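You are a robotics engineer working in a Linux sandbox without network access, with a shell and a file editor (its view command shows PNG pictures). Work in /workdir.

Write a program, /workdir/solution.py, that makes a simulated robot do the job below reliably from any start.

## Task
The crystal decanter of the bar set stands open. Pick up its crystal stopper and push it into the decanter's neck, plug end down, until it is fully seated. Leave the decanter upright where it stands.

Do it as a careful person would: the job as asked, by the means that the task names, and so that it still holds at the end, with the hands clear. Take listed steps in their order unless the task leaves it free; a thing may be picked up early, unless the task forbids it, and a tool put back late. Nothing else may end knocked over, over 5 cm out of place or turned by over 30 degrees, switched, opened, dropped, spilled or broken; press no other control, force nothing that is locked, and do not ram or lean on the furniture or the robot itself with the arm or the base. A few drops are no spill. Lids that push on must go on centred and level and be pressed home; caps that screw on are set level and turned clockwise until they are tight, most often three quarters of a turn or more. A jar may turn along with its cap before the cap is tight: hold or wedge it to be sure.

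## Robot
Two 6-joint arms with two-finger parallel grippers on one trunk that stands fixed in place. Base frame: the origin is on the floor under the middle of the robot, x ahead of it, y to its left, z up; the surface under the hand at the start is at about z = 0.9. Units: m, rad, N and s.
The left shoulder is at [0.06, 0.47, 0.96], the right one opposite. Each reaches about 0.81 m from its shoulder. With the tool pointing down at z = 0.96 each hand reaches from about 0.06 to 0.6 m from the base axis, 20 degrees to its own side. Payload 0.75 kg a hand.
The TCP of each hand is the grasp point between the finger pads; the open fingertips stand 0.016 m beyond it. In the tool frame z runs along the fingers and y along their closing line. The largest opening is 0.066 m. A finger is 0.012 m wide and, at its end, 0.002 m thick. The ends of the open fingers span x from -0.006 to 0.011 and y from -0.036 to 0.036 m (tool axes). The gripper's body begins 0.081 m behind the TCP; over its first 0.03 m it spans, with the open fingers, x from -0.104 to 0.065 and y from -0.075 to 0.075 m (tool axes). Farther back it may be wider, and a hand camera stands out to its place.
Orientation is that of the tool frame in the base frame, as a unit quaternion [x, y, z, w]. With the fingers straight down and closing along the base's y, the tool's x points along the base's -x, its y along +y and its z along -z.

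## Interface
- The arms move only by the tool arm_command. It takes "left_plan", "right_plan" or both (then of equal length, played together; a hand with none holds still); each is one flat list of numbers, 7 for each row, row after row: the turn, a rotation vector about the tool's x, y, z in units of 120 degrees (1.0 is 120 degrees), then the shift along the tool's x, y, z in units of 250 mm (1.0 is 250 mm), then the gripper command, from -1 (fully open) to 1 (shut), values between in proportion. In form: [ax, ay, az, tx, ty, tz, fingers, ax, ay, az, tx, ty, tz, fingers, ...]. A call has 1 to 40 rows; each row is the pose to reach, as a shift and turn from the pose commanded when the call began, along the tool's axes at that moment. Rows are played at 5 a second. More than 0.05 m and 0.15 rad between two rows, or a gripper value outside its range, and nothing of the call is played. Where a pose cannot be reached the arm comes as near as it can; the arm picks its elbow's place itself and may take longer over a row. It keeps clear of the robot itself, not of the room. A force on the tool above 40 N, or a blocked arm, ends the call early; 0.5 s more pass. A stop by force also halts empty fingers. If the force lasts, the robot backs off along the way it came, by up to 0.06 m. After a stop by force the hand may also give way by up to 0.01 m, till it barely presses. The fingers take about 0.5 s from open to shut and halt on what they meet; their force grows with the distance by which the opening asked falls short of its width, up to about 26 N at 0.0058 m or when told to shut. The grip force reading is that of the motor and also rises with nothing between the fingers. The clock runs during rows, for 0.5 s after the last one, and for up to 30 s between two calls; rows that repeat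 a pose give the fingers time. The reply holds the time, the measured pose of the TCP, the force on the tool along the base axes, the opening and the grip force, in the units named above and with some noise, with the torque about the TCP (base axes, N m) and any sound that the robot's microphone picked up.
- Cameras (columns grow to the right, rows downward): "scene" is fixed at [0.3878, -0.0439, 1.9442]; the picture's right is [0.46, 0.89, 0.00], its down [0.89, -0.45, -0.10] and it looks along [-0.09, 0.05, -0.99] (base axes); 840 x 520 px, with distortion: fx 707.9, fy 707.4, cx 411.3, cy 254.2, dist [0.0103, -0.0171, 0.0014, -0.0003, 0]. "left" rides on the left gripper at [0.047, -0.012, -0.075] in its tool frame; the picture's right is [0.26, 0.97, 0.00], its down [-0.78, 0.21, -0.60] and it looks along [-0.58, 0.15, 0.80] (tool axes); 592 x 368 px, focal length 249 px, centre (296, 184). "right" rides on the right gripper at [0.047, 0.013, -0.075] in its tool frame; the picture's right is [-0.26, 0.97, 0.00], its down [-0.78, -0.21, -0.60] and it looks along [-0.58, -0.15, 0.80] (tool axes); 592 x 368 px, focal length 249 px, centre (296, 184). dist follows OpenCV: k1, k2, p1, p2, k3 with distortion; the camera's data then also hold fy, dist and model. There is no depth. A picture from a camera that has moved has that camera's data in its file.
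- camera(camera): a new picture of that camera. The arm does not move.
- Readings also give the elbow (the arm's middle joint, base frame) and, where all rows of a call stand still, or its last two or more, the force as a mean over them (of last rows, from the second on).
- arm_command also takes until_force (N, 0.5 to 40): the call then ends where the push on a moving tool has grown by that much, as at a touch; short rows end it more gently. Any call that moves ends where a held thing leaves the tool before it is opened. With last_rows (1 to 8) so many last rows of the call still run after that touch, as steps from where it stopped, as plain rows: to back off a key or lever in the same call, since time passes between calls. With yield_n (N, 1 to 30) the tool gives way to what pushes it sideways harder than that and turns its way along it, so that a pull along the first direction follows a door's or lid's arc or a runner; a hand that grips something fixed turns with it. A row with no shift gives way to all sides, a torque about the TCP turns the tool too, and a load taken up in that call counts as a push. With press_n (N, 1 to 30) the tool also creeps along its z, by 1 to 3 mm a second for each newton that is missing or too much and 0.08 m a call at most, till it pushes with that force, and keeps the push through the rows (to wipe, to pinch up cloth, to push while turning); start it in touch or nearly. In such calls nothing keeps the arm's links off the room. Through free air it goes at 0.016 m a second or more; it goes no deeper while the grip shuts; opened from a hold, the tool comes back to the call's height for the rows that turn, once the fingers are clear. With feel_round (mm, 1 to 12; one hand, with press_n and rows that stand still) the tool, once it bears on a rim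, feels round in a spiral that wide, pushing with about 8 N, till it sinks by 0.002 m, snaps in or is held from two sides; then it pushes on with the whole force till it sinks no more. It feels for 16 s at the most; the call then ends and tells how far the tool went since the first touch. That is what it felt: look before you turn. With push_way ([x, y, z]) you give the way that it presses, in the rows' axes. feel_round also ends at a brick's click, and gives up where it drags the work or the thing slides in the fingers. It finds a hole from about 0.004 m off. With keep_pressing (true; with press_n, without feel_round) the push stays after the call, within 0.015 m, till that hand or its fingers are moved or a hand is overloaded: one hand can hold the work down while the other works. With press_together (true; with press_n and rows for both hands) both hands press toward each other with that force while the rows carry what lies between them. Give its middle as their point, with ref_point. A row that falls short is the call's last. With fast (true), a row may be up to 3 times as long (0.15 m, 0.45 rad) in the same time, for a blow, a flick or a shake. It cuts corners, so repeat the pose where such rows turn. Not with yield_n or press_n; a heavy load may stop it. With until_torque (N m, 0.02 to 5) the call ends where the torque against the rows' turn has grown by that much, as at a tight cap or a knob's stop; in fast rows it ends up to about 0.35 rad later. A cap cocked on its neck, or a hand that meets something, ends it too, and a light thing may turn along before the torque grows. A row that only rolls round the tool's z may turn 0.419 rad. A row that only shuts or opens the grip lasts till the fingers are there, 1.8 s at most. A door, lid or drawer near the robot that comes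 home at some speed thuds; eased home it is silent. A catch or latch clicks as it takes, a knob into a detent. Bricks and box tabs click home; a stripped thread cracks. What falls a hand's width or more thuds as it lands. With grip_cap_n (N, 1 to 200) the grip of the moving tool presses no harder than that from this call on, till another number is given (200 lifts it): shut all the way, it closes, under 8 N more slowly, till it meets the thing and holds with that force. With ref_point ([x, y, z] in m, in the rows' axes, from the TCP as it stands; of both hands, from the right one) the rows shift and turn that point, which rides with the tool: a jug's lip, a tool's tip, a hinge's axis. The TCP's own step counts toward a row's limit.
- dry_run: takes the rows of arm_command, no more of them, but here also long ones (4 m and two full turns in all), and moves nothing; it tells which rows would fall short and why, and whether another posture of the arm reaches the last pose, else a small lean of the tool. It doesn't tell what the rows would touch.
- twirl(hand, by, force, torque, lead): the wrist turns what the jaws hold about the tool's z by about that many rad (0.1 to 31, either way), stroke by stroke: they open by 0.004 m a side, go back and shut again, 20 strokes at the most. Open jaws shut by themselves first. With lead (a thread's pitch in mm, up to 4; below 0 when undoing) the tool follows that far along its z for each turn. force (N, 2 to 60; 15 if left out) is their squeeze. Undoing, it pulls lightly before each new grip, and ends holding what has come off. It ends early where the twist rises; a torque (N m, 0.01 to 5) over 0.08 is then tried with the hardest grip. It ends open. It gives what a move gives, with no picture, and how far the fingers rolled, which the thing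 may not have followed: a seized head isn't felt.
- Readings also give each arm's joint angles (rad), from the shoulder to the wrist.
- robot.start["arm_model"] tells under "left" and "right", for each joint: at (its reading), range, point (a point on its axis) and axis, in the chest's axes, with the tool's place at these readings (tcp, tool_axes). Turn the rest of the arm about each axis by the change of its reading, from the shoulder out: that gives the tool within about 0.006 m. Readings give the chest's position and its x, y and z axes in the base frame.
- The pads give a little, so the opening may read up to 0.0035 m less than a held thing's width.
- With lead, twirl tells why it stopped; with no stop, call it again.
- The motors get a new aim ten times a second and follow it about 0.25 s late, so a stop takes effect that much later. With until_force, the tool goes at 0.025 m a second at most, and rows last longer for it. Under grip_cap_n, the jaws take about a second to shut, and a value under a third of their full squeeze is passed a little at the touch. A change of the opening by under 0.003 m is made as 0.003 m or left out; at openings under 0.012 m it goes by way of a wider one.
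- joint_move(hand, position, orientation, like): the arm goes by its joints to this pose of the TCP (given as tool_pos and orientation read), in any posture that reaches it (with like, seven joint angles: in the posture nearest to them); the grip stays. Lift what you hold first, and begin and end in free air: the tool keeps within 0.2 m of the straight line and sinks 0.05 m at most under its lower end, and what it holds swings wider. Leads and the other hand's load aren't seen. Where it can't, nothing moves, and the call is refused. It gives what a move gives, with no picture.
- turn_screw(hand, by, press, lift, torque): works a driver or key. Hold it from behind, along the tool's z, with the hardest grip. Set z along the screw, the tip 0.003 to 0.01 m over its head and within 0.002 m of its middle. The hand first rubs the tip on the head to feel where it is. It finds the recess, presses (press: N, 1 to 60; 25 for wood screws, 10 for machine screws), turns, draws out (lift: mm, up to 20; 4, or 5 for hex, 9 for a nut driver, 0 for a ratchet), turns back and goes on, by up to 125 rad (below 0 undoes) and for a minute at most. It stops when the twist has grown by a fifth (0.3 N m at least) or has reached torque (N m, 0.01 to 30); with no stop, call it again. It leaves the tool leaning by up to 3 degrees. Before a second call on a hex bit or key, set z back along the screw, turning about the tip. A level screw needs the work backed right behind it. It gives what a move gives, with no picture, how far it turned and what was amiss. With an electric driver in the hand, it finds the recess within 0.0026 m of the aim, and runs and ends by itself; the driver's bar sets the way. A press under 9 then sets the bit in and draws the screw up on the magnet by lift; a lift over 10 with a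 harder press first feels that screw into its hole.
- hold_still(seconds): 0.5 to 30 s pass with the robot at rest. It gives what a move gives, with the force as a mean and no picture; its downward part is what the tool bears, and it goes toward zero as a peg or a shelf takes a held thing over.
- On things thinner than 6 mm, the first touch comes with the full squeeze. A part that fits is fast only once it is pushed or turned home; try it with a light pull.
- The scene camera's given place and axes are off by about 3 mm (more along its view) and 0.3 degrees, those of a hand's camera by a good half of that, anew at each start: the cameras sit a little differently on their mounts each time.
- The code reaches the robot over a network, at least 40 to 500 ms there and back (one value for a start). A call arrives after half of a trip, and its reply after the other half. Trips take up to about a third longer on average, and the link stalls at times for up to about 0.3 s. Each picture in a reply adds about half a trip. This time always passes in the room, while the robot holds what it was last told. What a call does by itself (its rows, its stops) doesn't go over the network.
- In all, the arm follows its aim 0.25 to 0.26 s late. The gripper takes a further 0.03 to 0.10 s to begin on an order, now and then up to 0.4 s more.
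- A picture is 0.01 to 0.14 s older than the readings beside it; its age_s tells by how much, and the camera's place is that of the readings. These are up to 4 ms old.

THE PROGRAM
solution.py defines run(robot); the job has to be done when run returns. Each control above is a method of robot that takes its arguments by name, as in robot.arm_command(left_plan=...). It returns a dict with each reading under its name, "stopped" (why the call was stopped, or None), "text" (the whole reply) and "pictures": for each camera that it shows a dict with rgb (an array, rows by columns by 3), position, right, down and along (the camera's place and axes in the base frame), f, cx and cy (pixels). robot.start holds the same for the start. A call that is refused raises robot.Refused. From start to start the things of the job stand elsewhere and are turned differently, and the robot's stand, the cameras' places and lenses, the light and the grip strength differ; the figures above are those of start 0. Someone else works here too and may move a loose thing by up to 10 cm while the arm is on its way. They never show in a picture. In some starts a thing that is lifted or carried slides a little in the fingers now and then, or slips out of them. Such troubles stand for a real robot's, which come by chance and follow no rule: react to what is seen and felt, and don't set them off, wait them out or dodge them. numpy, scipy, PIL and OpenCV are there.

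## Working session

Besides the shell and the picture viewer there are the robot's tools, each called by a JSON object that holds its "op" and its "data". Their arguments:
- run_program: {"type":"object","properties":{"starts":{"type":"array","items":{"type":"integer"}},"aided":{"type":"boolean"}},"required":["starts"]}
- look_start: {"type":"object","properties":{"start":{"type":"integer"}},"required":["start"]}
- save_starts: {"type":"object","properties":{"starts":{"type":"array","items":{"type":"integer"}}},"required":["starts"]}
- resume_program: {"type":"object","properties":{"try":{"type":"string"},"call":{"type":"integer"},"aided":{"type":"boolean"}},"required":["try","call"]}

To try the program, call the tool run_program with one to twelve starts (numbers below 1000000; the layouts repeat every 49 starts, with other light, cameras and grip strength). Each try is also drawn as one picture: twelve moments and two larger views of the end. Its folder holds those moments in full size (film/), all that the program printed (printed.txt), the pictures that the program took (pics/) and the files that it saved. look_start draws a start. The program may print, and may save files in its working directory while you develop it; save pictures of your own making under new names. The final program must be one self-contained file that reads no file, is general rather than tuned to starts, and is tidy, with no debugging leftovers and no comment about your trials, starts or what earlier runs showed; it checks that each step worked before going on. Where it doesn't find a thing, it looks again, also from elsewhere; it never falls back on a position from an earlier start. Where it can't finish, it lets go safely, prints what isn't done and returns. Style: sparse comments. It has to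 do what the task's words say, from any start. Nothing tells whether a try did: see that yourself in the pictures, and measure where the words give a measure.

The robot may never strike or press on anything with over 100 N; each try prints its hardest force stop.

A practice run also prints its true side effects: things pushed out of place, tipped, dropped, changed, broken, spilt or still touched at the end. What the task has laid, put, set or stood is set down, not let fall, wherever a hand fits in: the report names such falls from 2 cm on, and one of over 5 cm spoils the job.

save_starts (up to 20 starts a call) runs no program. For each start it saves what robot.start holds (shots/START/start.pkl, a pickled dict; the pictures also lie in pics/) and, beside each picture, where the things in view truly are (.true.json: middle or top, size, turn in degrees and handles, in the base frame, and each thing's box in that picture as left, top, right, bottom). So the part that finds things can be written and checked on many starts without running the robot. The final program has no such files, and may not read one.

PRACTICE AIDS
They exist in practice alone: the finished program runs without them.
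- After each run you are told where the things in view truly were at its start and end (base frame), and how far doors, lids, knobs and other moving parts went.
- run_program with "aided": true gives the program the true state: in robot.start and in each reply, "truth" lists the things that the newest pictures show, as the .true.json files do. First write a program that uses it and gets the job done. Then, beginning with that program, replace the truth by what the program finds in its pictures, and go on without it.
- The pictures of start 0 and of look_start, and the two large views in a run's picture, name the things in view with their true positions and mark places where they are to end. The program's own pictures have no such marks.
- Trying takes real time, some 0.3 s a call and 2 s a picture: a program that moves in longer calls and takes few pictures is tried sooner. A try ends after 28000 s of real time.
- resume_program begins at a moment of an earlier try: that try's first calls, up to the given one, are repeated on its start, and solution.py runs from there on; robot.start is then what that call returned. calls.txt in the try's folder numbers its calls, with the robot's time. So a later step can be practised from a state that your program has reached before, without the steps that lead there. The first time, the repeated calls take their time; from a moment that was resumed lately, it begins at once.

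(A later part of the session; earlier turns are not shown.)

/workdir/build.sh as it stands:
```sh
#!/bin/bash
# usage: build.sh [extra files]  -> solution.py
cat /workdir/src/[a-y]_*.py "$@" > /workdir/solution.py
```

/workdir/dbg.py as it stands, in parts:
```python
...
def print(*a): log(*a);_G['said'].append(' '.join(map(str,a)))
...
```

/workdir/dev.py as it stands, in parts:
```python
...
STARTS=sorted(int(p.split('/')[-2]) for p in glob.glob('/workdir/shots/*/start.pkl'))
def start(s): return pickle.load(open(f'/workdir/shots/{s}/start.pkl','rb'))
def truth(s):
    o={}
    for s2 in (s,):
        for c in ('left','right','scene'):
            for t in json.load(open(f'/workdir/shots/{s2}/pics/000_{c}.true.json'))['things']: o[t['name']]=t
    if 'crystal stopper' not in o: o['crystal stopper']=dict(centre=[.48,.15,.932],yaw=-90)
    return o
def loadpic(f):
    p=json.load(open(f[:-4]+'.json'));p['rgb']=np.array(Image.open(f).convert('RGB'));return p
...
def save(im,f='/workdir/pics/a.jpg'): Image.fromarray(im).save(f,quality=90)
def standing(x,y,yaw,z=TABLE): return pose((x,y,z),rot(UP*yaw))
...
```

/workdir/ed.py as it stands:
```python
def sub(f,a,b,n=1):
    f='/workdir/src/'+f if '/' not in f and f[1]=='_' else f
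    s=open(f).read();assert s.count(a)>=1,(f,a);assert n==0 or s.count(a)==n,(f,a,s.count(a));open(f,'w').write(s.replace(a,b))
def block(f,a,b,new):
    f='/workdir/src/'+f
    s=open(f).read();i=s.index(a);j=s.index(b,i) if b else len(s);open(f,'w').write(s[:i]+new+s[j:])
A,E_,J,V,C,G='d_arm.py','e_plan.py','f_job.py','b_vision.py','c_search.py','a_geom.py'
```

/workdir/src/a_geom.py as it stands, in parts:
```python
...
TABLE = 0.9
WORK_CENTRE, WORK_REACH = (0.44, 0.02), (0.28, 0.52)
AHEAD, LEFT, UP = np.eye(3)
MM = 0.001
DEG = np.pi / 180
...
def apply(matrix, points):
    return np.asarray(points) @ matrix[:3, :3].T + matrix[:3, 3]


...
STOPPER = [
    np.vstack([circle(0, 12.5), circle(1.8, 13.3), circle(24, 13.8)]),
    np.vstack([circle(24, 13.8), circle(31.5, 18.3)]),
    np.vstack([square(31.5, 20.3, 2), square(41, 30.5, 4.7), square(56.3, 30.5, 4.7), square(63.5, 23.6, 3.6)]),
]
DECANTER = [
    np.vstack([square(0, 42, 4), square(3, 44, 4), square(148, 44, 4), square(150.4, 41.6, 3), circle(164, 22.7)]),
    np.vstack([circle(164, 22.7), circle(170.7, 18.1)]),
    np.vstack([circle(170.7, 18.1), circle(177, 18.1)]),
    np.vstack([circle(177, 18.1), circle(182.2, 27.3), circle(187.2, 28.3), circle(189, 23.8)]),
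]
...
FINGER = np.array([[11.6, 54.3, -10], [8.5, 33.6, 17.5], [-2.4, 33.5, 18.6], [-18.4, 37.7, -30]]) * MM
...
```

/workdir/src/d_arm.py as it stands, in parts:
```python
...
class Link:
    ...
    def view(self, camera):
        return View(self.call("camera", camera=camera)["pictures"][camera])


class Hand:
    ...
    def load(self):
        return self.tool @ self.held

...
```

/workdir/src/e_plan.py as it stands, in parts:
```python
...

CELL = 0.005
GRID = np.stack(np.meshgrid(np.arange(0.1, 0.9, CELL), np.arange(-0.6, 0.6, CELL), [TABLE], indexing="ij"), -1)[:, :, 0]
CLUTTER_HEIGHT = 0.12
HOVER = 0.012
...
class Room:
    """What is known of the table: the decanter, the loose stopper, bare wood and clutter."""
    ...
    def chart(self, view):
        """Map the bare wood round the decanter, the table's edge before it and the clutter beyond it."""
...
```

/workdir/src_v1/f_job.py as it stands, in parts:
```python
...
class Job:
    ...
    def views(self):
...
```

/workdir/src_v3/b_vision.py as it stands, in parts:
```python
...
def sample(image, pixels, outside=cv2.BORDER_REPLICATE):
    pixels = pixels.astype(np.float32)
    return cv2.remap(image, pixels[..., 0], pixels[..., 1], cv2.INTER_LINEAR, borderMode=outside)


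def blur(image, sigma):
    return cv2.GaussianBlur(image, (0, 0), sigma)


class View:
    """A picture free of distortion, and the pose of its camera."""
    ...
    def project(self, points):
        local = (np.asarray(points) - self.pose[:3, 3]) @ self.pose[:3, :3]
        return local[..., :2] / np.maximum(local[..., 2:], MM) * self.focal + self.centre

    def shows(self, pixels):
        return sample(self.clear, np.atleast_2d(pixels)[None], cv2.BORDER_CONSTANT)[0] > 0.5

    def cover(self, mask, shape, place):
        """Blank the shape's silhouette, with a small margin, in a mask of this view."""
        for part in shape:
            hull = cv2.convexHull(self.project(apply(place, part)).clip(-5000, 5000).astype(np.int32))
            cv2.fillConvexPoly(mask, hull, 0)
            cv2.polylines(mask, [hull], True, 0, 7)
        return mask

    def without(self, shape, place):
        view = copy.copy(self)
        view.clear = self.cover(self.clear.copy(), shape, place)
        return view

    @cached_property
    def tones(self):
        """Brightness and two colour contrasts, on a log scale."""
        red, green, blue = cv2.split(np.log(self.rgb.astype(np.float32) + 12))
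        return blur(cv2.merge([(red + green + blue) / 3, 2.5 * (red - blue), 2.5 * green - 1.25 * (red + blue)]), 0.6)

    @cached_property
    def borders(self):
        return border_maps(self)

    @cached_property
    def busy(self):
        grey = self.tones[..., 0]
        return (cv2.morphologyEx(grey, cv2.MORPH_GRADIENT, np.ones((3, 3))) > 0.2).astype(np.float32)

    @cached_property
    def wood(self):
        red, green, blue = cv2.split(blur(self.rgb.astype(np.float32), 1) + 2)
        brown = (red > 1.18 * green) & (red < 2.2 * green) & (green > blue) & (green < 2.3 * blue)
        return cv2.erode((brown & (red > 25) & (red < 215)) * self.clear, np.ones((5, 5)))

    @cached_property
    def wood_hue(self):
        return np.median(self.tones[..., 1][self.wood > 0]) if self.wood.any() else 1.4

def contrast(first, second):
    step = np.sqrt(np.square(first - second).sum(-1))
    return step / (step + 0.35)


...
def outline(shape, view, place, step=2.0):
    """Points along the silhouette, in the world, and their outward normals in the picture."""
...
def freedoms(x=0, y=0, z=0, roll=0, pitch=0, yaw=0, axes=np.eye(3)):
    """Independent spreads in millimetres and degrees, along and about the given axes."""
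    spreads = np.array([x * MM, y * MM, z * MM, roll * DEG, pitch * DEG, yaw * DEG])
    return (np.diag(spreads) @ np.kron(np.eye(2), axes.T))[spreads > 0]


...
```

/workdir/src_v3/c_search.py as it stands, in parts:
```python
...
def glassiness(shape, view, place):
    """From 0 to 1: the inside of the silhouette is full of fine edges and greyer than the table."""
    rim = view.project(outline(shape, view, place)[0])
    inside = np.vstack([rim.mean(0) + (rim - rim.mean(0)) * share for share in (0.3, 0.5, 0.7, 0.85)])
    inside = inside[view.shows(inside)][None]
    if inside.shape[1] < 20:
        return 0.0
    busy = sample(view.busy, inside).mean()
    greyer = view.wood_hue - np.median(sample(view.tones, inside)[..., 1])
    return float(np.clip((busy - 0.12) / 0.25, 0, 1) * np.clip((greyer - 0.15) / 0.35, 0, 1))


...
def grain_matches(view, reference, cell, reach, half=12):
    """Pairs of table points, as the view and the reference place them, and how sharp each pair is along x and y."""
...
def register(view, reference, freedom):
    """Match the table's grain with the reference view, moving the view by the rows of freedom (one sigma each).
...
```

```bash
cd /workdir && cat src/f_job.py; cat summ.py; cat ed.py
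```

```text
# ---------------------------------------------------------------- the job

SWEEP = [(0.42, 0.1), (0.42, -0.1), (0.5, 0.25), (0.35, -0.22), (0.55, 0.0), (0.3, 0.2), (0.45, 0.4), (0.45, -0.35)]
ENTERED = 0.006
PROBES = [0, 0, *(about(UP, np.arange(0, 900, 144)[:5] * DEG) @ AHEAD * 0.003)]
MOST_STEPS, MOST_TROUBLES = 50, 7
JOINT_SPEEDS = np.array([0.35, 0.35, 0.45, 0.7, 0.7, 0.7])


class Job:
    def __init__(self, robot):
        self.link, self.room = Link(robot), Room()
        self.hands = [Hand(self.link, name) for name in ("left", "right")]
        self.first_scene = self.scene = self.plan = self.taken_from = None
        self.near_mouth = False

    @property
    def holder(self):
        return next((hand for hand in self.hands if hand.held is not None), None)

    def travel(self, hand, goal):
        for other in self.hands:
            if other is not hand:
                self.park(other)
        self.move(hand, goal)

    def move(self, hand, goal):
        route, speeds = self.room.route(hand, goal), JOINT_SPEEDS * (1 if hand.held is None else 0.7)
        path = []
        for start, step in zip(route, np.diff(route, axis=0)):
            if step.any():
                path += list(start + step * eased(np.abs(step / speeds).max())[:, None])
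        hand.follow(path)

    def park(self, hand):
        home = hand.arm.shoulder + (0.22, 0, 0.24)
        if norm(hand.tool[:3, 3] - home) > 0.1:
            self.move(hand, pointing(home, 0, 0))

    def inspect(self, target):
        """A hand's view of a point, from a lookout at which the hand can place itself if there is one."""
        lookouts = sorted((item for hand in self.hands for item in self.room.lookouts(hand, target)), key=lambda item: item[0])
        for count, (_, hand, tool) in enumerate(lookouts[:16:3]):
            self.travel(hand, tool)
            view = hand.look(self.scene)
            if view.placed or hand.calibrated and count:
                return view
        return None

    def leads(self, shape, families):
        """Points at which the shape may be, each with the view that suggests it."""
        if shape is STOPPER:
            yield from ((spot, self.scene) for spot in newcomers(self.scene, self.first_scene)[:4])
        rests = np.vstack([family[::2] for family in families[:3]])
        for view in itertools.chain([self.scene], (self.inspect(np.array([*spot, TABLE + 0.05])) for spot in SWEEP)):
            for place, score in search(shape, view, rests)[:3] if view else ():
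                if score > 0.15:
                    yield middle_of(shape, place), view

    def locate(self, shape, families):
        """The shape's pose, once a hand's view bears it out."""
        tried = []
        for spot, view in self.leads(shape, families):
            repeats = sum(norm(spot - other) < 0.03 for other in tried)
            if lookup(self.room.inland, spot) > 0 and repeats < (1 if view is self.scene else 2):
                tried.append(spot)
                closer = self.inspect(spot)
                place, score = identify(shape, [closer, view], families, spot) if closer else (None, 0)
                if score > 0.24:
                    return place
        raise Trouble(f"the {'stopper' if shape is STOPPER else 'decanter'} can't be found")

    def on_decanter(self):
        """The stopper's pose if it is in the decanter's neck or on its lip."""
        room = self.room
        view = self.inspect(room.decanter[:3, 3] + UP * LIP)
        fits = [(None, 0)]
        for (depth, spread), yaw in itertools.product(((SEAT_DEPTH, 1), (0.01, 2), (0, 4)), range(0, 90, 15)) if view else ():
            place = pose(room.decanter[:3, 3] + UP * (LIP - depth)) @ turned(UP, yaw * DEG)
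            place, score = room.fit_stopper(view, place, freedoms(spread, spread, 3, spread, spread, 5))
            fits.append((place, score * glassiness(STOPPER, view, place)))
        place, score = ranked(fits)[0]
        return place if score > 0.29 else None

    def survey(self):
        """Find the decanter and the stopper afresh."""
        room = self.room
        for hand in self.hands:
            self.park(hand)
        self.scene = self.link.view("scene")
        self.first_scene = self.first_scene or self.scene
        room.decanter = room.stopper = None
        room.decanter = self.locate(DECANTER, [UPRIGHT])
        if self.near_mouth:
            room.stopper = self.on_decanter()
        if room.stopper is None:
            room.stopper = self.locate(STOPPER, RESTS)
        room.chart(self.scene)

    def pick(self, hand, grasp):
        room = self.room
        firsts = np.array([backed(room.stopper @ grasp, back) for back in (0.15, 0.12, 0.09, APPROACH)])
        self.travel(hand, firsts[np.isfinite(room.strain(hand, firsts)).argmax()])
        across = np.diag([0.3, 1.2, 0.3]) @ (room.stopper @ grasp)[:3, :3].T
        for back, spread, reference in ((APPROACH, 5, self.scene), (0.03, 3, self.scene), (0, 1.5, None)):
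            view = hand.look(reference)
            place, score = room.fit_stopper(view, room.stopper, freedoms(spread, spread, 0 if view.placed else spread, yaw=spread))
            if score < 0.22:
                raise Trouble("the stopper is not where it was")
            room.stopper = place
            hand.settle(backed(place @ grasp, back), across, tries=3 if back else 1)
        hand.set_grip(SHUT)
        if not HEAD_WIDTH - 0.005 < hand.width < HEAD_WIDTH + 0.003:
            raise Trouble("the fingers did not close on the stopper's head")
        place, room.stopper, self.link.snapped = room.stopper, None, False
        hand.held, self.near_mouth = inv(hand.tool) @ place, place[2, 3] > TABLE + LIP / 2
        if self.near_mouth:
            hand.rise(0.06)
            hand.look()
            return
        before, self.taken_from = middle_of(STOPPER, hand.held), place
        hand.line(shifted(hand.tool, UP * 0.04))
        hand.look()
        if norm(middle_of(STOPPER, hand.held) - before) > 0.012:
            self.set_down(hand, place)
            raise Trouble("the stopper slid in the fingers")

    def nudge(self):
        """Push a stopper that no hand can grasp to a better place."""
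        hand, first, last = self.plan.shove()
        self.travel(hand, shifted(first, UP * 0.2))
        hand.look(self.scene)
        hand.set_grip(SHUT)
        hand.line(shifted(first, UP * 0.04))
        hand.line(first, 0.03)
        self.room.stopper = None
        hand.line(last, 0.025, touching=True)
        hand.line(shifted(between(hand.tool, first, 0.1), UP * 0.2))
        hand.set_grip(OPEN)

    def release(self, hand):
        hand.set_grip(OPEN)
        hand.rise(0.045)
        hand.line(backed(hand.tool, 0.03))

    def set_down(self, hand, stand):
        self.travel(hand, shifted(stand, UP * 0.06) @ inv(hand.held))
        hand.look(self.scene)
        hand.line(shifted(stand, UP * 0.012) @ inv(hand.held))
        for depth in (0.008, 0.02, 0.03):
            hand.line(shifted(stand, -UP * depth) @ inv(hand.held), 0.02, touching=True)
            if hand.load[2, 3] - stand[2, 3] > 0.005 - depth:
                break
        hand.relax()
        self.release(hand)
        self.room.stopper = stand if hand.hold_seen and lean_of(stand) < 5 * DEG else None

    def insert(self, hand):
        """Bring the plug over the mouth and lower it gently into the neck."""
        room = self.room
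        mouth = room.insertion(hand, hand.held)[1]

        def aim(rise, offset=0):
            return pose(room.decanter[:3, 3] + UP * (LIP + rise) + offset, mouth[:3, :3]) @ inv(hand.held)

        def line_up(rise, offset=0):
            place, score = fit_shape(DECANTER, [hand.look()], room.decanter, freedoms(2, 2))
            if not hand.hold_seen:
                raise Trouble("the stopper sits askew in the fingers")
            if score > 0.2:
                room.decanter = place
            hand.settle(aim(rise, offset), np.diag([1, 1, 0.3]), tries=3)

        self.travel(hand, room.sighting(hand, aim(0.03)))
        view = hand.look(self.scene)
        room.decanter, score = fit_shape(DECANTER, [view], room.decanter, freedoms(4, 4, 0 if view.placed else 3))
        if score < 0.18:
            room.decanter = None
            raise Trouble("the decanter is not where it was")
        self.near_mouth = True
        self.move(hand, aim(0.027))
        line_up(HOVER)
        for offset in PROBES:
            line_up(0.006, offset)
            for _ in range(2):
                hand.line(aim(-0.012, offset), 0.015, touching=True)
                if room.depth(hand.load) >= ENTERED:
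                    return
            hand.line(aim(HOVER), 0.03)
        raise Trouble("the plug did not find the mouth")

    def press(self, hand):
        """Push the plug home till it snaps, let go, and look at it."""
        room = self.room
        hand.line(shifted(hand.tool, UP * min(room.depth(hand.load) - SEAT_DEPTH - 0.004, -0.004)), 0.02, touching=True)
        gliding = min(hand.push, 13)
        for force in (13, 18, 22):
            hand.bear_down(gliding + force)
            if self.link.snapped or room.depth(hand.load) > SEAT_DEPTH + 0.007:
                break
        if not self.link.snapped:
            raise Trouble("the plug did not snap home")
        self.release(hand)
        room.stopper = self.on_decanter()

    def withdraw(self):
        """After a failed step, lift the hands off whatever they are near."""
        self.room.stopper = None
        for hand in self.hands:
            if hand.held is not None:
                hand.relax()
            elif hand.grip == SHUT and hand.width > 0.01:
                hand.set_grip(OPEN)
            if hand.tool[2, 3] < TABLE + LIP + 0.07:
                hand.rise(0.05)
            if hand.held is None and hand.grip == SHUT:
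                hand.set_grip(OPEN)

    def finish(self):
        if self.holder:
            self.set_down(self.holder, self.taken_from)
        for hand in self.hands:
            self.park(hand)

    def step(self):
        """Do what is due next; True once the stopper is seated."""
        room, hand = self.room, self.holder
        if hand is None:
            if room.stopper is None or room.decanter is None:
                self.survey()
            if self.link.snapped and room.depth(room.stopper) > SEAT_DEPTH - 0.008:
                return True
            self.plan = Plan(room, self.hands)
            grasp = self.plan.grasp(room.stopper)
            self.pick(*grasp) if grasp else self.nudge()
        elif room.decanter is None or not hand.hold_seen:
            self.set_down(hand, self.taken_from)
        elif (stand := self.plan.stand(hand)) is not None:
            self.set_down(hand, stand)
        else:
            self.insert(hand)
            self.press(hand)
        return False


def attempt(action):
    """The action's result, or None if it ran into trouble."""
    try:
        return action()
    except Trouble as trouble:
        print(f"Trouble: {trouble}.")
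        return None


def run(robot):
    job = Job(robot)
    seated, troubles = False, 0
    for _ in range(MOST_STEPS):
        seated = attempt(job.step)
        if seated is None:
            troubles += 1
            attempt(job.withdraw)
        if seated or troubles == MOST_TROUBLES:
            break
    attempt(job.finish)
    print("The stopper is seated." if seated else "Not done: the stopper is not seated in the decanter.")
import sys,glob,re
for d in sorted(glob.glob('runs/%s_start*'%sys.argv[1]),key=lambda d:int(d.split('start')[1])):
    L=open(d+'/log.txt').read().split('\n')
    print('#####',d)
    pat=sys.argv[2] if len(sys.argv)>2 else r'^(==|[a-zA-Z])|call|NOT'
    for l in L:
        if re.search(pat,l): print(l[:int(sys.argv[3]) if len(sys.argv)>3 else 200])
def sub(f,a,b,n=1):
    f='/workdir/src/'+f if '/' not in f and f[1]=='_' else f
    s=open(f).read();assert s.count(a)>=1,(f,a);assert n==0 or s.count(a)==n,(f,a,s.count(a));open(f,'w').write(s.replace(a,b))
def block(f,a,b,new):
    f='/workdir/src/'+f
    s=open(f).read();i=s.index(a);j=s.index(b,i) if b else len(s);open(f,'w').write(s[:i]+new+s[j:])
A,E_,J,V,C,G='d_arm.py','e_plan.py','f_job.py','b_vision.py','c_search.py','a_geom.py'
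```

```bash
cd /workdir && ./build.sh dbg.py && python -c "import ast;ast.parse(open('solution.py').read())"
```

```text
(no output)
```

{"op": "run_program", "data": {"starts": [41,43,44,45,46,47,48,31,2,7], "aided": true}}

```text
start 41: the program ran to its end; ended at 256 s after 98 calls; force stops 0; side effects: none; picture: runs/032_start41/film.png
truly, at the start (base frame, m): crystal decanter middle [0.462, -0.022, 0.994], turned -8.0 degrees; crystal stopper middle [0.43, 0.1, 0.932], turned -90.0 degrees
truly, at the end (base frame, m): crystal decanter middle [0.462, -0.022, 0.994], turned -8.0 degrees
truly, parts that move: tablet lid turns from 0 (shut) to 126 (open) degrees: 126.5 at the start, 126.5 to 126.5 on the way, 126.5 at the end; escape key slides from 0 (shut) to 2 (open) mm: -0 at the start, -0 to -0 on the way, -0 at the end; dim key slides from 0 (shut) to 2 (open) mm: -0 at the start, -0 to -0 on the way, -0 at the end; bright key slides from 0 (shut) to 2 (open) mm: -0 at the start, -0 to -0 on the way, -0 at the end; find key slides from 0 (shut) to 2 (open) mm: -0 at the start, -0 to -0 on the way, -0 at the end; copy key slides from 0 (shut) to 2 (open) mm: -0 at the start, -0 to -0 on the way, -0 at the end; one key slides from 0 (shut) to 2 (open) mm: -0 at the start, -0 to -0 on the way, -0 at the end
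sur; picL; insL; Trouble: the stopper slipped out of the fingers.; sur; nud; sur; picL; setL; picL; insL; v; preL; on_; The stopper is seated. | ([0.462, -0.022, 1.099], 0)

start 43: the program ran to its end; ended at 173 s after 83 calls; force stops 0; side effects: none; picture: runs/032_start43/film.png
truly, at the start (base frame, m): crystal decanter middle [0.434, -0.085, 0.994], turned -3.0 degrees; crystal stopper middle [0.43, 0.1, 0.932], turned -90.0 degrees; felt buffing block middle [0.625, 0.415, 0.916], turned -15.0 degrees; sticky notes middle [0.585, 0.305, 0.905], turned -108.0 degrees
truly, at the end (base frame, m): crystal decanter middle [0.434, -0.085, 0.994], turned -3.0 degrees; crystal stopper middle [0.434, -0.085, 1.099], turned -55.0 degrees
truly, parts that move: tablet lid turns from 0 (shut) to 126 (open) degrees: 126.5 at the start, 126.5 to 126.5 on the way, 126.5 at the end
sur; picL; setL; picR; insR; v; v; v; v; v; preR; on_; sur; on_; The stopper is seated. | ([0.434, -0.085, 1.099], 0)

start 44: the program ran to its end; ended at 1945 s after 737 calls; force stops 0; side effects: none; picture: runs/032_start44/film.png
truly, at the start (base frame, m): crystal decanter middle [0.424, -0.112, 0.994], turned 164.0 degrees; crystal stopper middle [0.48, 0.1, 0.932], turned -90.0 degrees
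truly, at the end (base frame, m): crystal decanter middle [0.424, -0.112, 0.994], turned 164.0 degrees
truly, parts that move: tablet lid turns from 0 (shut) to 126 (open) degrees: 126.5 at the start, 126.5 to 126.5 on the way, 126.5 at the end
sur; Trouble: the decanter can't be found.; sur; Trouble: the decanter can't be found.; sur; Trouble: the decanter can't be found.; sur; Trouble: the decanter can't be found.; sur; Trouble: the decanter can't be found.; sur; Trouble: the decanter can't be found.; sur; Trouble: the decanter can't be found.; Not done: the stopper is not seated in the decanter. | ([0.48, 0.1, 0.932], 0)

start 45: the program ran to its end; ended at 91 s after 40 calls; force stops 0; side effects: none; picture: runs/032_start45/film.png
truly, at the start (base frame, m): crystal decanter middle [0.349, -0.203, 0.994], turned 114.0 degrees; felt buffing block middle [0.575, 0.415, 0.916], turned -15.0 degrees; sticky notes middle [0.535, 0.305, 0.905], turned -108.0 degrees; crystal stopper middle [0.38, 0.1, 0.932], turned -90.0 degrees; granite tooling slab middle [0.605, 0.625, 0.92], turned -90.0 degrees
truly, at the end (base frame, m): crystal decanter middle [0.349, -0.203, 0.994], turned 115.0 degrees; crystal stopper middle [0.349, -0.203, 1.099], turned -141.0 degrees; felt buffing block middle [0.575, 0.415, 0.916], turned -15.0 degrees; sticky notes middle [0.535, 0.305, 0.905], turned -108.0 degrees
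truly, parts that move: tablet lid turns from 0 (shut) to 126 (open) degrees: 126.5 at the start, 126.5 to 126.5 on the way, 126.5 at the end
sur; picR; insR; v; preR; on_; The stopper is seated. | ([0.349, -0.203, 1.099], 0)

start 46: the program ran to its end; ended at 93 s after 46 calls; force stops 0; side effects: none; picture: runs/032_start46/film.png
truly, at the start (base frame, m): crystal decanter middle [0.286, -0.071, 0.994], turned 53.0 degrees; crystal stopper middle [0.38, 0.1, 0.932], turned -90.0 degrees; sticky notes middle [0.535, 0.305, 0.905], turned -108.0 degrees; stoneware mug middle [0.632, 0.193, 0.955], turned -90.0 degrees
truly, at the end (base frame, m): crystal decanter middle [0.286, -0.071, 0.994], turned 53.0 degrees; crystal stopper middle [0.286, -0.071, 1.099], turned -70.0 degrees; felt buffing block middle [0.575, 0.415, 0.916], turned -15.0 degrees; sticky notes middle [0.535, 0.305, 0.905], turned -108.0 degrees
truly, parts that move: tablet lid turns from 0 (shut) to 126 (open) degrees: 126.5 at the start, 126.5 to 126.5 on the way, 126.5 at the end
sur; picL; insL; v; v; v; preL; on_; The stopper is seated. | ([0.286, -0.071, 1.099], 0)

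start 47: the program ran to its end; ended at 143 s after 62 calls; force stops 0; side effects: none; picture: runs/032_start47/film.png
truly, at the start (base frame, m): crystal decanter middle [0.377, -0.111, 0.994], turned 80.0 degrees; sticky notes middle [0.535, 0.355, 0.905], turned -108.0 degrees; felt buffing block middle [0.575, 0.465, 0.916], turned -15.0 degrees; crystal stopper middle [0.38, 0.15, 0.932], turned -90.0 degrees
truly, at the end (base frame, m): crystal decanter middle [0.377, -0.111, 0.994], turned 80.0 degrees; crystal stopper middle [0.377, -0.111, 1.099], turned -41.0 degrees; sticky notes middle [0.535, 0.355, 0.905], turned -108.0 degrees; felt buffing block middle [0.575, 0.465, 0.916], turned -15.0 degrees
truly, parts that move: tablet lid turns from 0 (shut) to 126 (open) degrees: 126.5 at the start, 126.5 to 126.5 on the way, 126.5 at the end
sur; picL; setL; picR; insR; v; preR; on_; The stopper is seated. | ([0.377, -0.111, 1.099], 0)

start 48: the program ran to its end; ended at 91 s after 42 calls; force stops 0; side effects: none; picture: runs/032_start48/film.png
truly, at the start (base frame, m): crystal decanter middle [0.446, 0.021, 0.994], turned 57.0 degrees; crystal stopper middle [0.43, 0.2, 0.932], turned -90.0 degrees
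truly, at the end (base frame, m): crystal decanter middle [0.446, 0.021, 0.994], turned 57.0 degrees; sticky notes middle [0.585, 0.405, 0.905], turned -108.0 degrees
truly, parts that move: tablet lid turns from 0 (shut) to 126 (open) degrees: 126.5 at the start, 126.5 to 126.5 on the way, 126.5 at the end
sur; picL; insL; v; preL; on_; The stopper is seated. | ([0.446, 0.021, 1.099], 0)

start 31: the program ran to its end; ended at 357 s after 157 calls; force stops 0; side effects: none; picture: runs/032_start31/film.png
truly, at the start (base frame, m): crystal decanter middle [0.503, -0.18, 0.994], turned 8.0 degrees; crystal stopper middle [0.48, 0.1, 0.932], turned -90.0 degrees
truly, at the end (base frame, m): crystal decanter middle [0.503, -0.18, 0.994], turned 8.0 degrees; crystal stopper middle [0.503, -0.18, 1.099], turned 35.0 degrees
truly, parts that move: tablet lid turns from 0 (shut) to 126 (open) degrees: 126.5 at the start, 126.5 to 126.5 on the way, 126.5 at the end
sur; picL; setL; Trouble: the stopper slipped out of the fingers.; sur; picR; Trouble: the stopper slipped out of the fingers.; sur; picR; setR; Trouble: the stopper slipped out of the fingers.; sur; picR; insR; Trouble: the stopper slipped out of the fingers.; sur; picL; setL; picR; insR; v; preR; on_; The stopper is seated. | ([0.503, -0.18, 1.099], 0)

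start 2: the program ran to its end; ended at 123 s after 62 calls; force stops 0; side effects: none; picture: runs/032_start2/film.png
truly, at the start (base frame, m): crystal decanter middle [0.48, -0.137, 0.994], turned -29.0 degrees; crystal stopper middle [0.48, 0.2, 0.932], turned -90.0 degrees; sticky notes middle [0.635, 0.405, 0.905], turned -108.0 degrees
truly, at the end (base frame, m): crystal decanter middle [0.48, -0.137, 0.994], turned -29.0 degrees; crystal stopper middle [0.48, -0.137, 1.099], turned -140.0 degrees
truly, parts that move: tablet lid turns from 0 (shut) to 126 (open) degrees: 126.5 at the start, 126.5 to 126.5 on the way, 126.5 at the end
sur; picL; setL; picR; insR; v; preR; on_; The stopper is seated. | ([0.48, -0.137, 1.099], 0)

start 7: the program ran to its end; ended at 254 s after 100 calls; force stops 0; side effects: none; picture: runs/032_start7/film.png
truly, at the start (base frame, m): crystal decanter middle [0.409, -0.085, 0.994], turned -173.0 degrees; crystal stopper middle [0.38, 0.2, 0.932], turned -90.0 degrees
truly, at the end (base frame, m): crystal decanter middle [0.409, -0.085, 0.994], turned -173.0 degrees; sticky notes middle [0.535, 0.405, 0.905], turned -108.0 degrees; crystal stopper middle [0.409, -0.085, 1.099], turned 51.0 degrees
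truly, parts that move: tablet lid turns from 0 (shut) to 126 (open) degrees: 126.5 at the start, 126.5 to 126.5 on the way, 126.5 at the end
sur; picL; setL; picR; insR; Trouble: the stopper slipped out of the fingers.; sur; picR; insR; v; v; v; preR; on_; The stopper is seated. | ([0.409, -0.085, 1.099], 0)
```

```bash
cd /workdir && head -60 runs/032_start44/log.txt | cut -c1-200; ls runs/032_start44/pics | head
```

```text
    TRUE sto [0.48, 0.1, 0.932] y-90.0 t0 dec [0.424, -0.112, 0.994] y164.0 t0
== survey t None call 0
    TRUE dec [0.424, -0.112, 0.994] y164.0 t0
  search 1.4s [('0.30', [427.0, -110.0], 0), ('0.20', [430.0, -98.0], 0), ('0.18', [382.0, -106.0], 0), ('0.17', [383.0, -100.0], 0)]
  look right placed [ 5.3 -3.7 -4.7 -0.2  3.6 -1.9]
  identify D [ 426.6 -109.9 1004. ] ['0.04'] [ 427.4 -109.2 1004. ] 0
   tile 0 pic 2
  look right placed [ 1.1 -0.5  0.4  0.1  0.1 -0.2]
  identify D [ 382.3 -106.4 1004. ] ['0.00'] [ 427.  -109.3 1004. ] 0
   tile 1 pic 3
    TRUE sto [0.48, 0.1, 0.932] y-90.0 t0 dec [0.424, -0.112, 0.994] y164.0 t0
  look left placed [ 1.6  4.  -0.9 -1.1  2.3  2. ]
  search 1.3s [('0.17', [559.0, -93.0], 0), ('0.15', [694.0, -230.0], 0), ('0.15', [695.0, -189.0], 0), ('0.14', [561.0, -98.0], 0)]
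  look right placed [-1.2  1.8  0.3 -0.1 -0.1  0.1]
  identify D [ 558.9  -92.8 1004. ] ['0.00'] [ 557.8 -108.3 1004. ] 0
   tile 2 pic 5
  look right NOT PLACED [0. 0. 0. 0. 0. 0.]
    TRUE dec [0.424, -0.112, 0.994] y164.0 t0
  look right NOT PLACED [0. 0. 0. 0. 0. 0.]
  identify D [ 693.8 -229.6 1004. ] ['0.00'] [ 689.3 -231.7 1004. ] 0
   tile 3 pic 7
  look right placed [-0.6  1.  -0.6 -0.3  0.2  0.3]
  search 1.2s [('0.27', [428.0, -109.0], 0), ('0.21', [635.0, 266.0], 0), ('0.21', [691.0, 394.0], 0), ('0.20', [680.0, 394.0], 0)]
  look right placed [ 0.6 -0.3  0.6  0.  -0.1 -0.3]
  identify D [ 427.6 -108.9 1004. ] ['0.00'] [ 427.9 -108.7 1004. ] 0
   tile 4 pic 9
    TRUE sto [0.48, 0.1, 0.932] y-90.0 t0 dec [0.424, -0.112, 0.994] y164.0 t0
  look left NOT PLACED [0. 0. 0. 0. 0. 0.]
  look left NOT PLACED [0. 0. 0. 0. 0. 0.]
  identify D [ 634.8  265.9 1004. ] ['0.03'] [ 632.2  224.2 1004. ] 0
   tile 5 pic 11
  look left NOT PLACED [0. 0. 0. 0. 0. 0.]
    TRUE dec [0.424, -0.112, 0.994] y164.0 t0
  look left NOT PLACED [0. 0. 0. 0. 0. 0.]
  identify D [ 691.   393.9 1004. ] ['0.02'] [ 705.3  431.7 1004. ] 0
   tile 6 pic 13
    TRUE sto [0.48, 0.1, 0.932] y-90.0 t0 dec [0.424, -0.112, 0.994] y164.0 t0
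  look left placed [ 0.3  0.1 -0.1 -0.1  0.2  0.1]
  search 1.0s [('0.18', [719.0, 73.0], 0), ('0.18', [699.0, -74.0], 0), ('0.16', [644.0, -34.0], 0), ('0.15', [719.0, -116.0], 0)]
  look left NOT PLACED [0. 0. 0. 0. 0. 0.]
  look right NOT PLACED [0. 0. 0. 0. 0. 0.]
  look left NOT PLACED [0. 0. 0. 0. 0. 0.]
  identify D [ 698.9  -74.2 1004. ] ['0.00'] [ 701.8 -102.8 1004. ] 0
   tile 7 pic 17
  look left NOT PLACED [0. 0. 0. 0. 0. 0.]
  look right NOT PLACED [0. 0. 0. 0. 0. 0.]
  identify D [ 643.8  -34.4 1004. ] ['0.00'] [ 644.7  -43.9 1004. ] 0
   tile 8 pic 19
    TRUE dec [0.424, -0.112, 0.994] y164.0 t0
  look right placed [ 0.5  0.7  0.1  0.2  0.  -0. ]
  search 1.6s [('0.21', [676.0, 382.0], 0), ('0.20', [639.0, 329.0], 0), ('0.18', [719.0, 456.0], 0), ('0.18', [720.0, 461.0], 0)]
    TRUE sto [0.48, 0.1, 0.932] y-90.0 t0 dec [0.424, -0.112, 0.994] y164.0 t0
  look left NOT PLACED [0. 0. 0. 0. 0. 0.]
  look left NOT PLACED [0. 0. 0. 0. 0. 0.]
  identify D [ 675.8  381.8 1004. ] ['0.00'] [ 678.7  380.6 1004. ] 0
   tile 9 pic 22
  look left NOT PLACED [0. 0. 0. 0. 0. 0.]
  look left placed [ 0.5  0.4  0.4  0.1 -0.1  0. ]
  identify D [ 639.   328.6 1004. ] ['0.00'] [ 635.8  301.9 1004. ] 0
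   tile 10 pic 24
000_left.json
000_left.png
000_right.json
000_right.png
000_scene.json
000_scene.png
002_scene.json
002_scene.png
005_right.json
005_right.png
```

View /workdir/runs/032_start44/film.png

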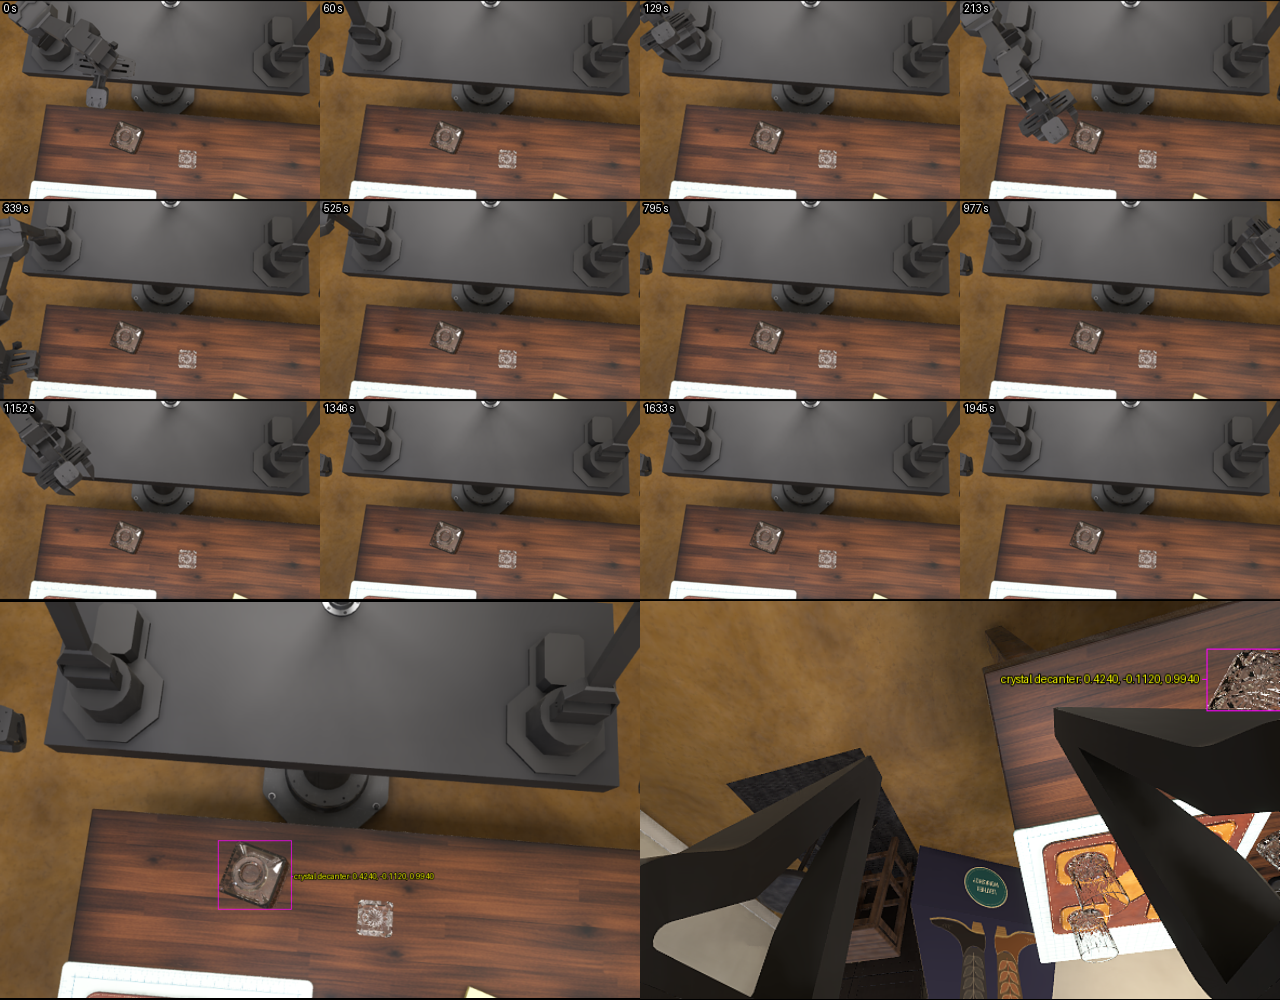

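```bash
cd /workdir && cat tiles.py; cat dev.py; python tiles.py 032_start44 0 6
```

```text
import sys,numpy as np
from PIL import Image
T=[]
for a in sys.argv[1:]:
    if 'start' in a: im=np.array(Image.open(f'/workdir/runs/{a}/fits.jpg'));continue
    i=int(a);T.append(im[i//4*276:i//4*276+276,i%4*444:i%4*444+444])
c=min(3,len(T));T+=[T[0]*0]*(-len(T)%c)
Image.fromarray(np.vstack([np.hstack(T[i:i+c]) for i in range(0,len(T),c)])).save('/workdir/pics/a.jpg',quality=88)
import glob,pickle,json,time
from PIL import Image
for _f in sorted(glob.glob('/workdir/src/[a-y]_*.py')): exec(compile(open(_f).read(),_f,'exec'))
np.set_printoptions(precision=2,suppress=True,linewidth=200)
STARTS=sorted(int(p.split('/')[-2]) for p in glob.glob('/workdir/shots/*/start.pkl'))
def start(s): return pickle.load(open(f'/workdir/shots/{s}/start.pkl','rb'))
def truth(s):
    o={}
    for s2 in (s,):
        for c in ('left','right','scene'):
            for t in json.load(open(f'/workdir/shots/{s2}/pics/000_{c}.true.json'))['things']: o[t['name']]=t
    if 'crystal stopper' not in o: o['crystal stopper']=dict(centre=[.48,.15,.932],yaw=-90)
    return o
def loadpic(f):
    p=json.load(open(f[:-4]+'.json'));p['rgb']=np.array(Image.open(f).convert('RGB'));return p
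def draw(v,pts,box=None,S=3,size=130,gamma=.75):
    uv=v.project(pts);m=(uv.min(0)+uv.max(0))/2 if box is None else box
    M=np.array([[S,0,S*(size/2-m[0])],[0,S,S*(size/2-m[1])]])
    im=cv2.warpAffine(((v.rgb/255)**gamma*255).astype(np.uint8),M,(int(size*S),int(size*S)),flags=cv2.INTER_CUBIC)
    for p,ok in zip(uv@M[:,:2].T+M[:,2],v.shows(uv)): cv2.circle(im,(int(round(p[0])),int(round(p[1]))),1,(0,255,0) if ok else (255,0,255),-1)
    return im
def tile(ims,cols):
    ims=list(ims)
    while len(ims)%cols: ims.append(np.zeros_like(ims[0]))
    return np.vstack([np.hstack(ims[i:i+cols]) for i in range(0,len(ims),cols)])
def label(im,t):
    cv2.putText(im,t,(3,14),0,.45,(255,255,0),1,cv2.LINE_AA);return im
def save(im,f='/workdir/pics/a.jpg'): Image.fromarray(im).save(f,quality=90)
def standing(x,y,yaw,z=TABLE): return pose((x,y,z),rot(UP*yaw))
def yaw_of(m): return np.arctan2(m[1,0]-m[0,1],m[0,0]+m[1,1])
class FakeRobot:  # stands in for Link
    def __init__(s,n): s.start=start(n)
```

View /workdir/pics/a.jpg

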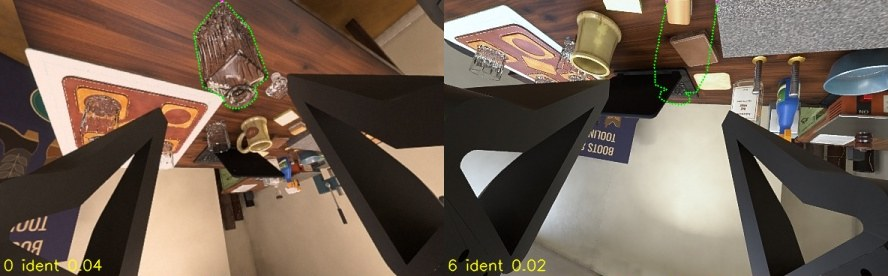

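```bash
cd /workdir && cat > t12.py <<'E'
from dev import *
import sys
d='runs/032_start44'
v=View(loadpic(d+'/pics/005_right.png'))
print(v.wood_hue, v.wood.mean())
im=v.rgb.copy(); im[v.wood>0]=(im[v.wood>0]*.5+(0,120,0)).astype(np.uint8)
save(im)
E
python t12.py
```

```text
1.0482048 0.617518
```

View /workdir/pics/a.jpg

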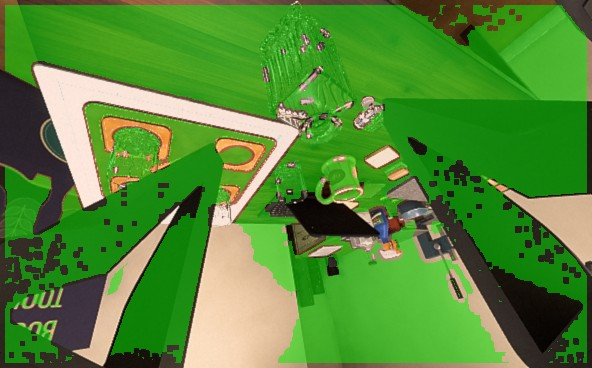

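```bash
cd /workdir && cat > t12.py <<'E'
from dev import *
import sys,os
GR=np.stack(np.meshgrid(np.arange(0.3,0.6,.005),np.arange(-0.3,0.3,.005),[TABLE],indexing='ij'),-1)[:,:,0]
def hue2(v):
    px=v.project(GR);ok=sample(v.wood,px,cv2.BORDER_CONSTANT)>.5
    return np.median(sample(v.tones,px)[...,1][ok]) if ok.any() else np.nan, ok.mean()
def terms(shape,view,place):
    rim = view.project(outline(shape, view, place)[0])
    inside = np.vstack([rim.mean(0) + (rim - rim.mean(0)) * share for share in (0.3, 0.5, 0.7, 0.85)])
    inside = inside[view.shows(inside)][None]
    if inside.shape[1]<100: return np.nan,np.nan
    return sample(view.busy, inside).mean(), np.median(sample(view.tones, inside)[..., 1])
rows=[];seen=set()
for d in sorted(glob.glob('runs/0[23]*_start*'))[::-1]:
    s=int(d.split('start')[1])
    if s in seen or not os.path.exists(d+'/views.pkl'): continue
    V=pickle.load(open(d+'/views.pkl','rb'));F=[f for f in sorted(glob.glob(d+'/pics/*.png')) if '/000_' not in f]
    V=[w for w in V if w['who']=='inspect' and w['placed']][:2]
    if len(V)<2: continue
    seen.add(s)
    T=truth(s) if s in STARTS else None
    if T is None: continue
    out=[]
    for w,shape,name in zip(V,(DECANTER,STOPPER),('crystal decanter','crystal stopper')):
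        v=View(loadpic(F[w['pic']-1]));v.pose=w['pose']
        if name not in T: out+=[np.nan]*4;continue
        c=T[name]['centre'];P=standing(c[0],c[1],T[name]['yaw']*DEG)
        b,h=terms(shape,v,P);h2,cov=hue2(v)
        out+=[b,v.wood_hue-h,h2-h,h2]
    rows.append([s]+out)
R=np.array(rows);R=R[np.argsort(R[:,2])]
print(R[:12]);print(np.nanpercentile(R,[0,5,25,50,75,100],axis=0),len(R))
E
python t12.py
```

```text
[[44.    0.75 -0.14  0.33  1.52  0.81  0.25  0.81  1.59]
 [27.    0.67  0.08  0.76  1.86  0.77  0.8   0.55  1.32]
 [24.    0.68  0.5   0.48  1.56  0.68  1.01  0.84  1.45]
 [ 2.    0.81  0.51  0.57  1.67  0.7   0.96  0.86  1.67]
 [25.    0.78  0.57  0.43  1.36  0.24  0.19 -0.07  1.35]
 [17.    0.71  0.64  0.66  1.65  0.64  0.97  0.76  1.52]
 [38.    0.93  0.65  0.6   1.32  0.73  1.04  0.9   1.36]
 [18.    0.83  0.65  0.51  1.38  0.67  0.64  0.43  1.37]
 [22.    0.9   0.66  0.6   1.5   0.77  0.83  0.69  1.26]
 [37.    0.85  0.67  0.53  1.43  0.77  1.    0.72  1.3 ]
 [19.    0.8   0.68  0.65  1.75  0.58  0.94  0.82  1.59]
 [33.    0.85  0.7   0.8   1.77  0.68  0.96  0.87  1.52]]
[[ 2.    0.46 -0.14  0.33  1.14  0.24  0.19 -0.07  1.1 ]
 [ 6.8   0.5   0.46  0.47  1.19  0.52  0.6   0.52  1.18]
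 [16.5   0.67  0.67  0.62  1.4   0.66  0.83  0.7   1.28]
 [27.    0.75  0.78  0.71  1.54  0.72  0.94  0.81  1.35]
 [36.5   0.85  0.83  0.82  1.64  0.75  0.98  0.87  1.44]
 [48.    0.95  0.94  0.94  1.86  0.81  1.04  0.95  1.67]] 39
```

```bash
cd /workdir && cat > t13.py <<'E'
from dev import *
GR=np.stack(np.meshgrid(np.arange(0.34,0.47,.004),np.arange(-0.2,0.3,.004),[TABLE],indexing='ij'),-1)[:,:,0]
R={}
for s in STARTS:
    st=start(s)
    for c in ('scene','right','left'):
        v=View(st['pictures'][c]);px=v.project(GR)
        if c!='scene': v.clear[150:]=0
        ok=sample(v.clear,px,cv2.BORDER_CONSTANT)>.5
        if ok.sum()<200: continue
        col=sample(blur(v.rgb.astype(np.float32),1)+2,px)[ok]
        R.setdefault(c,[]).append([s,np.median(col[:,0]/col[:,1]),np.median(col[:,1]/col[:,2]),np.median(col[:,0]),(sample(v.wood,px)[ok]>.5).mean()])
for c,r in R.items():
    print(c,len(r));print(np.percentile(r,[0,5,50,95,100],axis=0))
E
python t13.py
```

```text
scene 56
[[  0.     1.33   1.14  64.88   0.58]
 [  2.75   1.38   1.19  78.2    0.71]
 [ 27.5    1.47   1.28  97.12   0.85]
 [ 59.25   1.59   1.39 121.93   0.96]
 [ 79.     1.64   1.55 134.84   0.97]]
right 56
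[[  0.     1.23   1.09  83.35   0.45]
 [  2.75   1.27   1.13  99.04   0.49]
 [ 27.5    1.42   1.23 123.55   0.79]
 [ 59.25   1.54   1.38 156.45   0.96]
 [ 79.     1.59   1.44 169.8    0.97]]
left 56
[[  0.     1.2    1.09  86.58   0.42]
 [  2.75   1.26   1.11 106.16   0.49]
 [ 27.5    1.42   1.2  127.8    0.73]
 [ 59.25   1.52   1.28 159.73   0.88]
 [ 79.     1.55   1.33 172.88   0.91]]
```

```bash
cd /workdir && cp -r src src_v4 && cat > x6.py <<'E'
from ed import *
block(V,"    @cached_property\n    def wood(self):","def contrast(",'''    @cached_property
    def wood_tone(self):
        """The table's usual tones under this camera's colour cast."""
        pixels = self.project(GRID[40:90, 60:180]).reshape(-1, 2)
        tones = sample(self.tones, pixels[None])[0]
        brown = self.shows(pixels) & (tones[:, 1] > 0.3)
        return np.median(tones[brown] if brown.any() else tones, axis=0)

    @cached_property
    def wood(self):
        shade, warmth, tint = cv2.split(blur(self.tones, 1) - self.wood_tone)
        alike = (shade > -1.2) & (shade < 0.8) & (warmth > -0.75) & (np.abs(tint) < 0.35)
        return cv2.erode(alike * self.clear, np.ones((5, 5)))


''')
sub(C,"greyer = view.wood_hue - np","greyer = view.wood_tone[1] - np")
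sub(C,"np.clip((greyer - 0.15) / 0.35, 0, 1)","np.clip((greyer - 0.1) / 0.25, 0, 1)")
sub(E_,'''CELL = 0.005
GRID = np.stack(np.meshgrid(np.arange(0.1, 0.9, CELL), np.arange(-0.6, 0.6, CELL), [TABLE], indexing="ij"), -1)[:, :, 0]
''','')
sub(G,'''AHEAD, LEFT, UP =''','''CELL = 0.005
GRID = np.dstack([*np.mgrid[0.1:0.9:CELL, -0.6:0.6:CELL], np.full((160, 240), TABLE)])
AHEAD, LEFT, UP =''')
E
python x6.py && cat > t14.py <<'E'
import sys,glob
from dev import *
if sys.argv[1]=='old':
    for _f in sorted(glob.glob('/workdir/src_v4/[a-y]_*.py')): exec(compile(open(_f).read(),_f,'exec'))
out={}
for s in STARTS:
    T=truth(s);v=View(start(s)['pictures']['scene']);r=Room()
    if 'crystal decanter' not in T: continue
    c=T['crystal decanter'];r.decanter=standing(*c['centre'][:2],c['yaw']*DEG)
    c=T['crystal stopper'];r.stopper=standing(*c['centre'][:2],c['yaw']*DEG)
    r.chart(v);out[s]=(r.bare,r.inland,r.uncluttered)
reg={};seen=set()
for d in sorted(glob.glob('runs/03*_start*'))[::-1]:
    s=int(d.split('start')[1])
    if s in seen: continue
    seen.add(s)
    V=pickle.load(open(d+'/views.pkl','rb'));F=[f for f in sorted(glob.glob(d+'/pics/*.png')) if '/000_' not in f]
    for w in [w for w in V if w['who'] in('inspect','pick','insert','set_down')][:9]:
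        sc=View(loadpic([f for f in F[:w['pic']] if 'scene' in f][-1]))
        v=View(loadpic(F[w['pic']-1]));v.pose=w['pose']
        for side in (1, -1):
            ends = v.project(apply(w['tool'], (FINGER + LEFT * (w['width'] / 2 - 0.034)) * (1, side, 1)))
            ends[[0, 3]] += 8 * (ends[[0, 3]] - ends[[1, 2]])
            cv2.fillPoly(v.clear, [ends.astype(np.int32)], 0);cv2.polylines(v.clear, [ends.astype(np.int32)], True, 0, 9)
        if w['held'] is not None: v.cover(v.clear,STOPPER,w['tool']@w['held'])
        m=register(v,sc,freedoms(2,2,2,.4,.4,.4))
        n=len(grain_matches(v,sc,1.5*MM,3))
        reg[s,w['pic'],w['who']]=(m is not None,n,None if m is None else m[0])
pickle.dump((out,reg),open('o_%s.pkl'%sys.argv[1],'wb'))
E
(timeout 550 python t14.py old & timeout 550 python t14.py new; wait) 2>&1 | tail; cat > t15.py <<'E'
import pickle,numpy as np
(a,ra),(b,rb)=[pickle.load(open('o_%s.pkl'%k,'rb')) for k in('old','new')]
print([(s,int((a[s][0]>0).sum()),int((b[s][0]>0).sum())) for s in a if abs((a[s][0]>0).sum()-(b[s][0]>0).sum())>300])
print(sum(v[0] for v in ra.values()),sum(v[0] for v in rb.values()),len(ra))
print([(k,ra[k][:2],rb[k][:2]) for k in ra if ra[k][0]!=rb[k][0]])
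print(np.percentile([rb[k][1]/max(1,ra[k][1]) for k in ra if ra[k][0]],[0,5,50,95,100]))
print(np.percentile([np.abs(rb[k][2]-ra[k][2]).max() for k in ra if ra[k][0] and rb[k][0]],[0,5,50,95,100]))
E
python t15.py
```

```text
[(0, 12861, 13205), (2, 10466, 11110), (4, 10555, 8889), (7, 7153, 7527), (16, 13277, 12949), (31, 14805, 14072), (32, 14876, 14339), (34, 11425, 12005), (36, 12092, 12738), (39, 9363, 9679), (40, 11131, 11846), (47, 14073, 13735), (69, 12789, 13117)]
158 158 168
[]
[0.61403509 0.87772398 0.98822878 1.16202827 3.        ]
[0.00362438 0.0135435  0.0664527  0.18094461 0.69622186]
```

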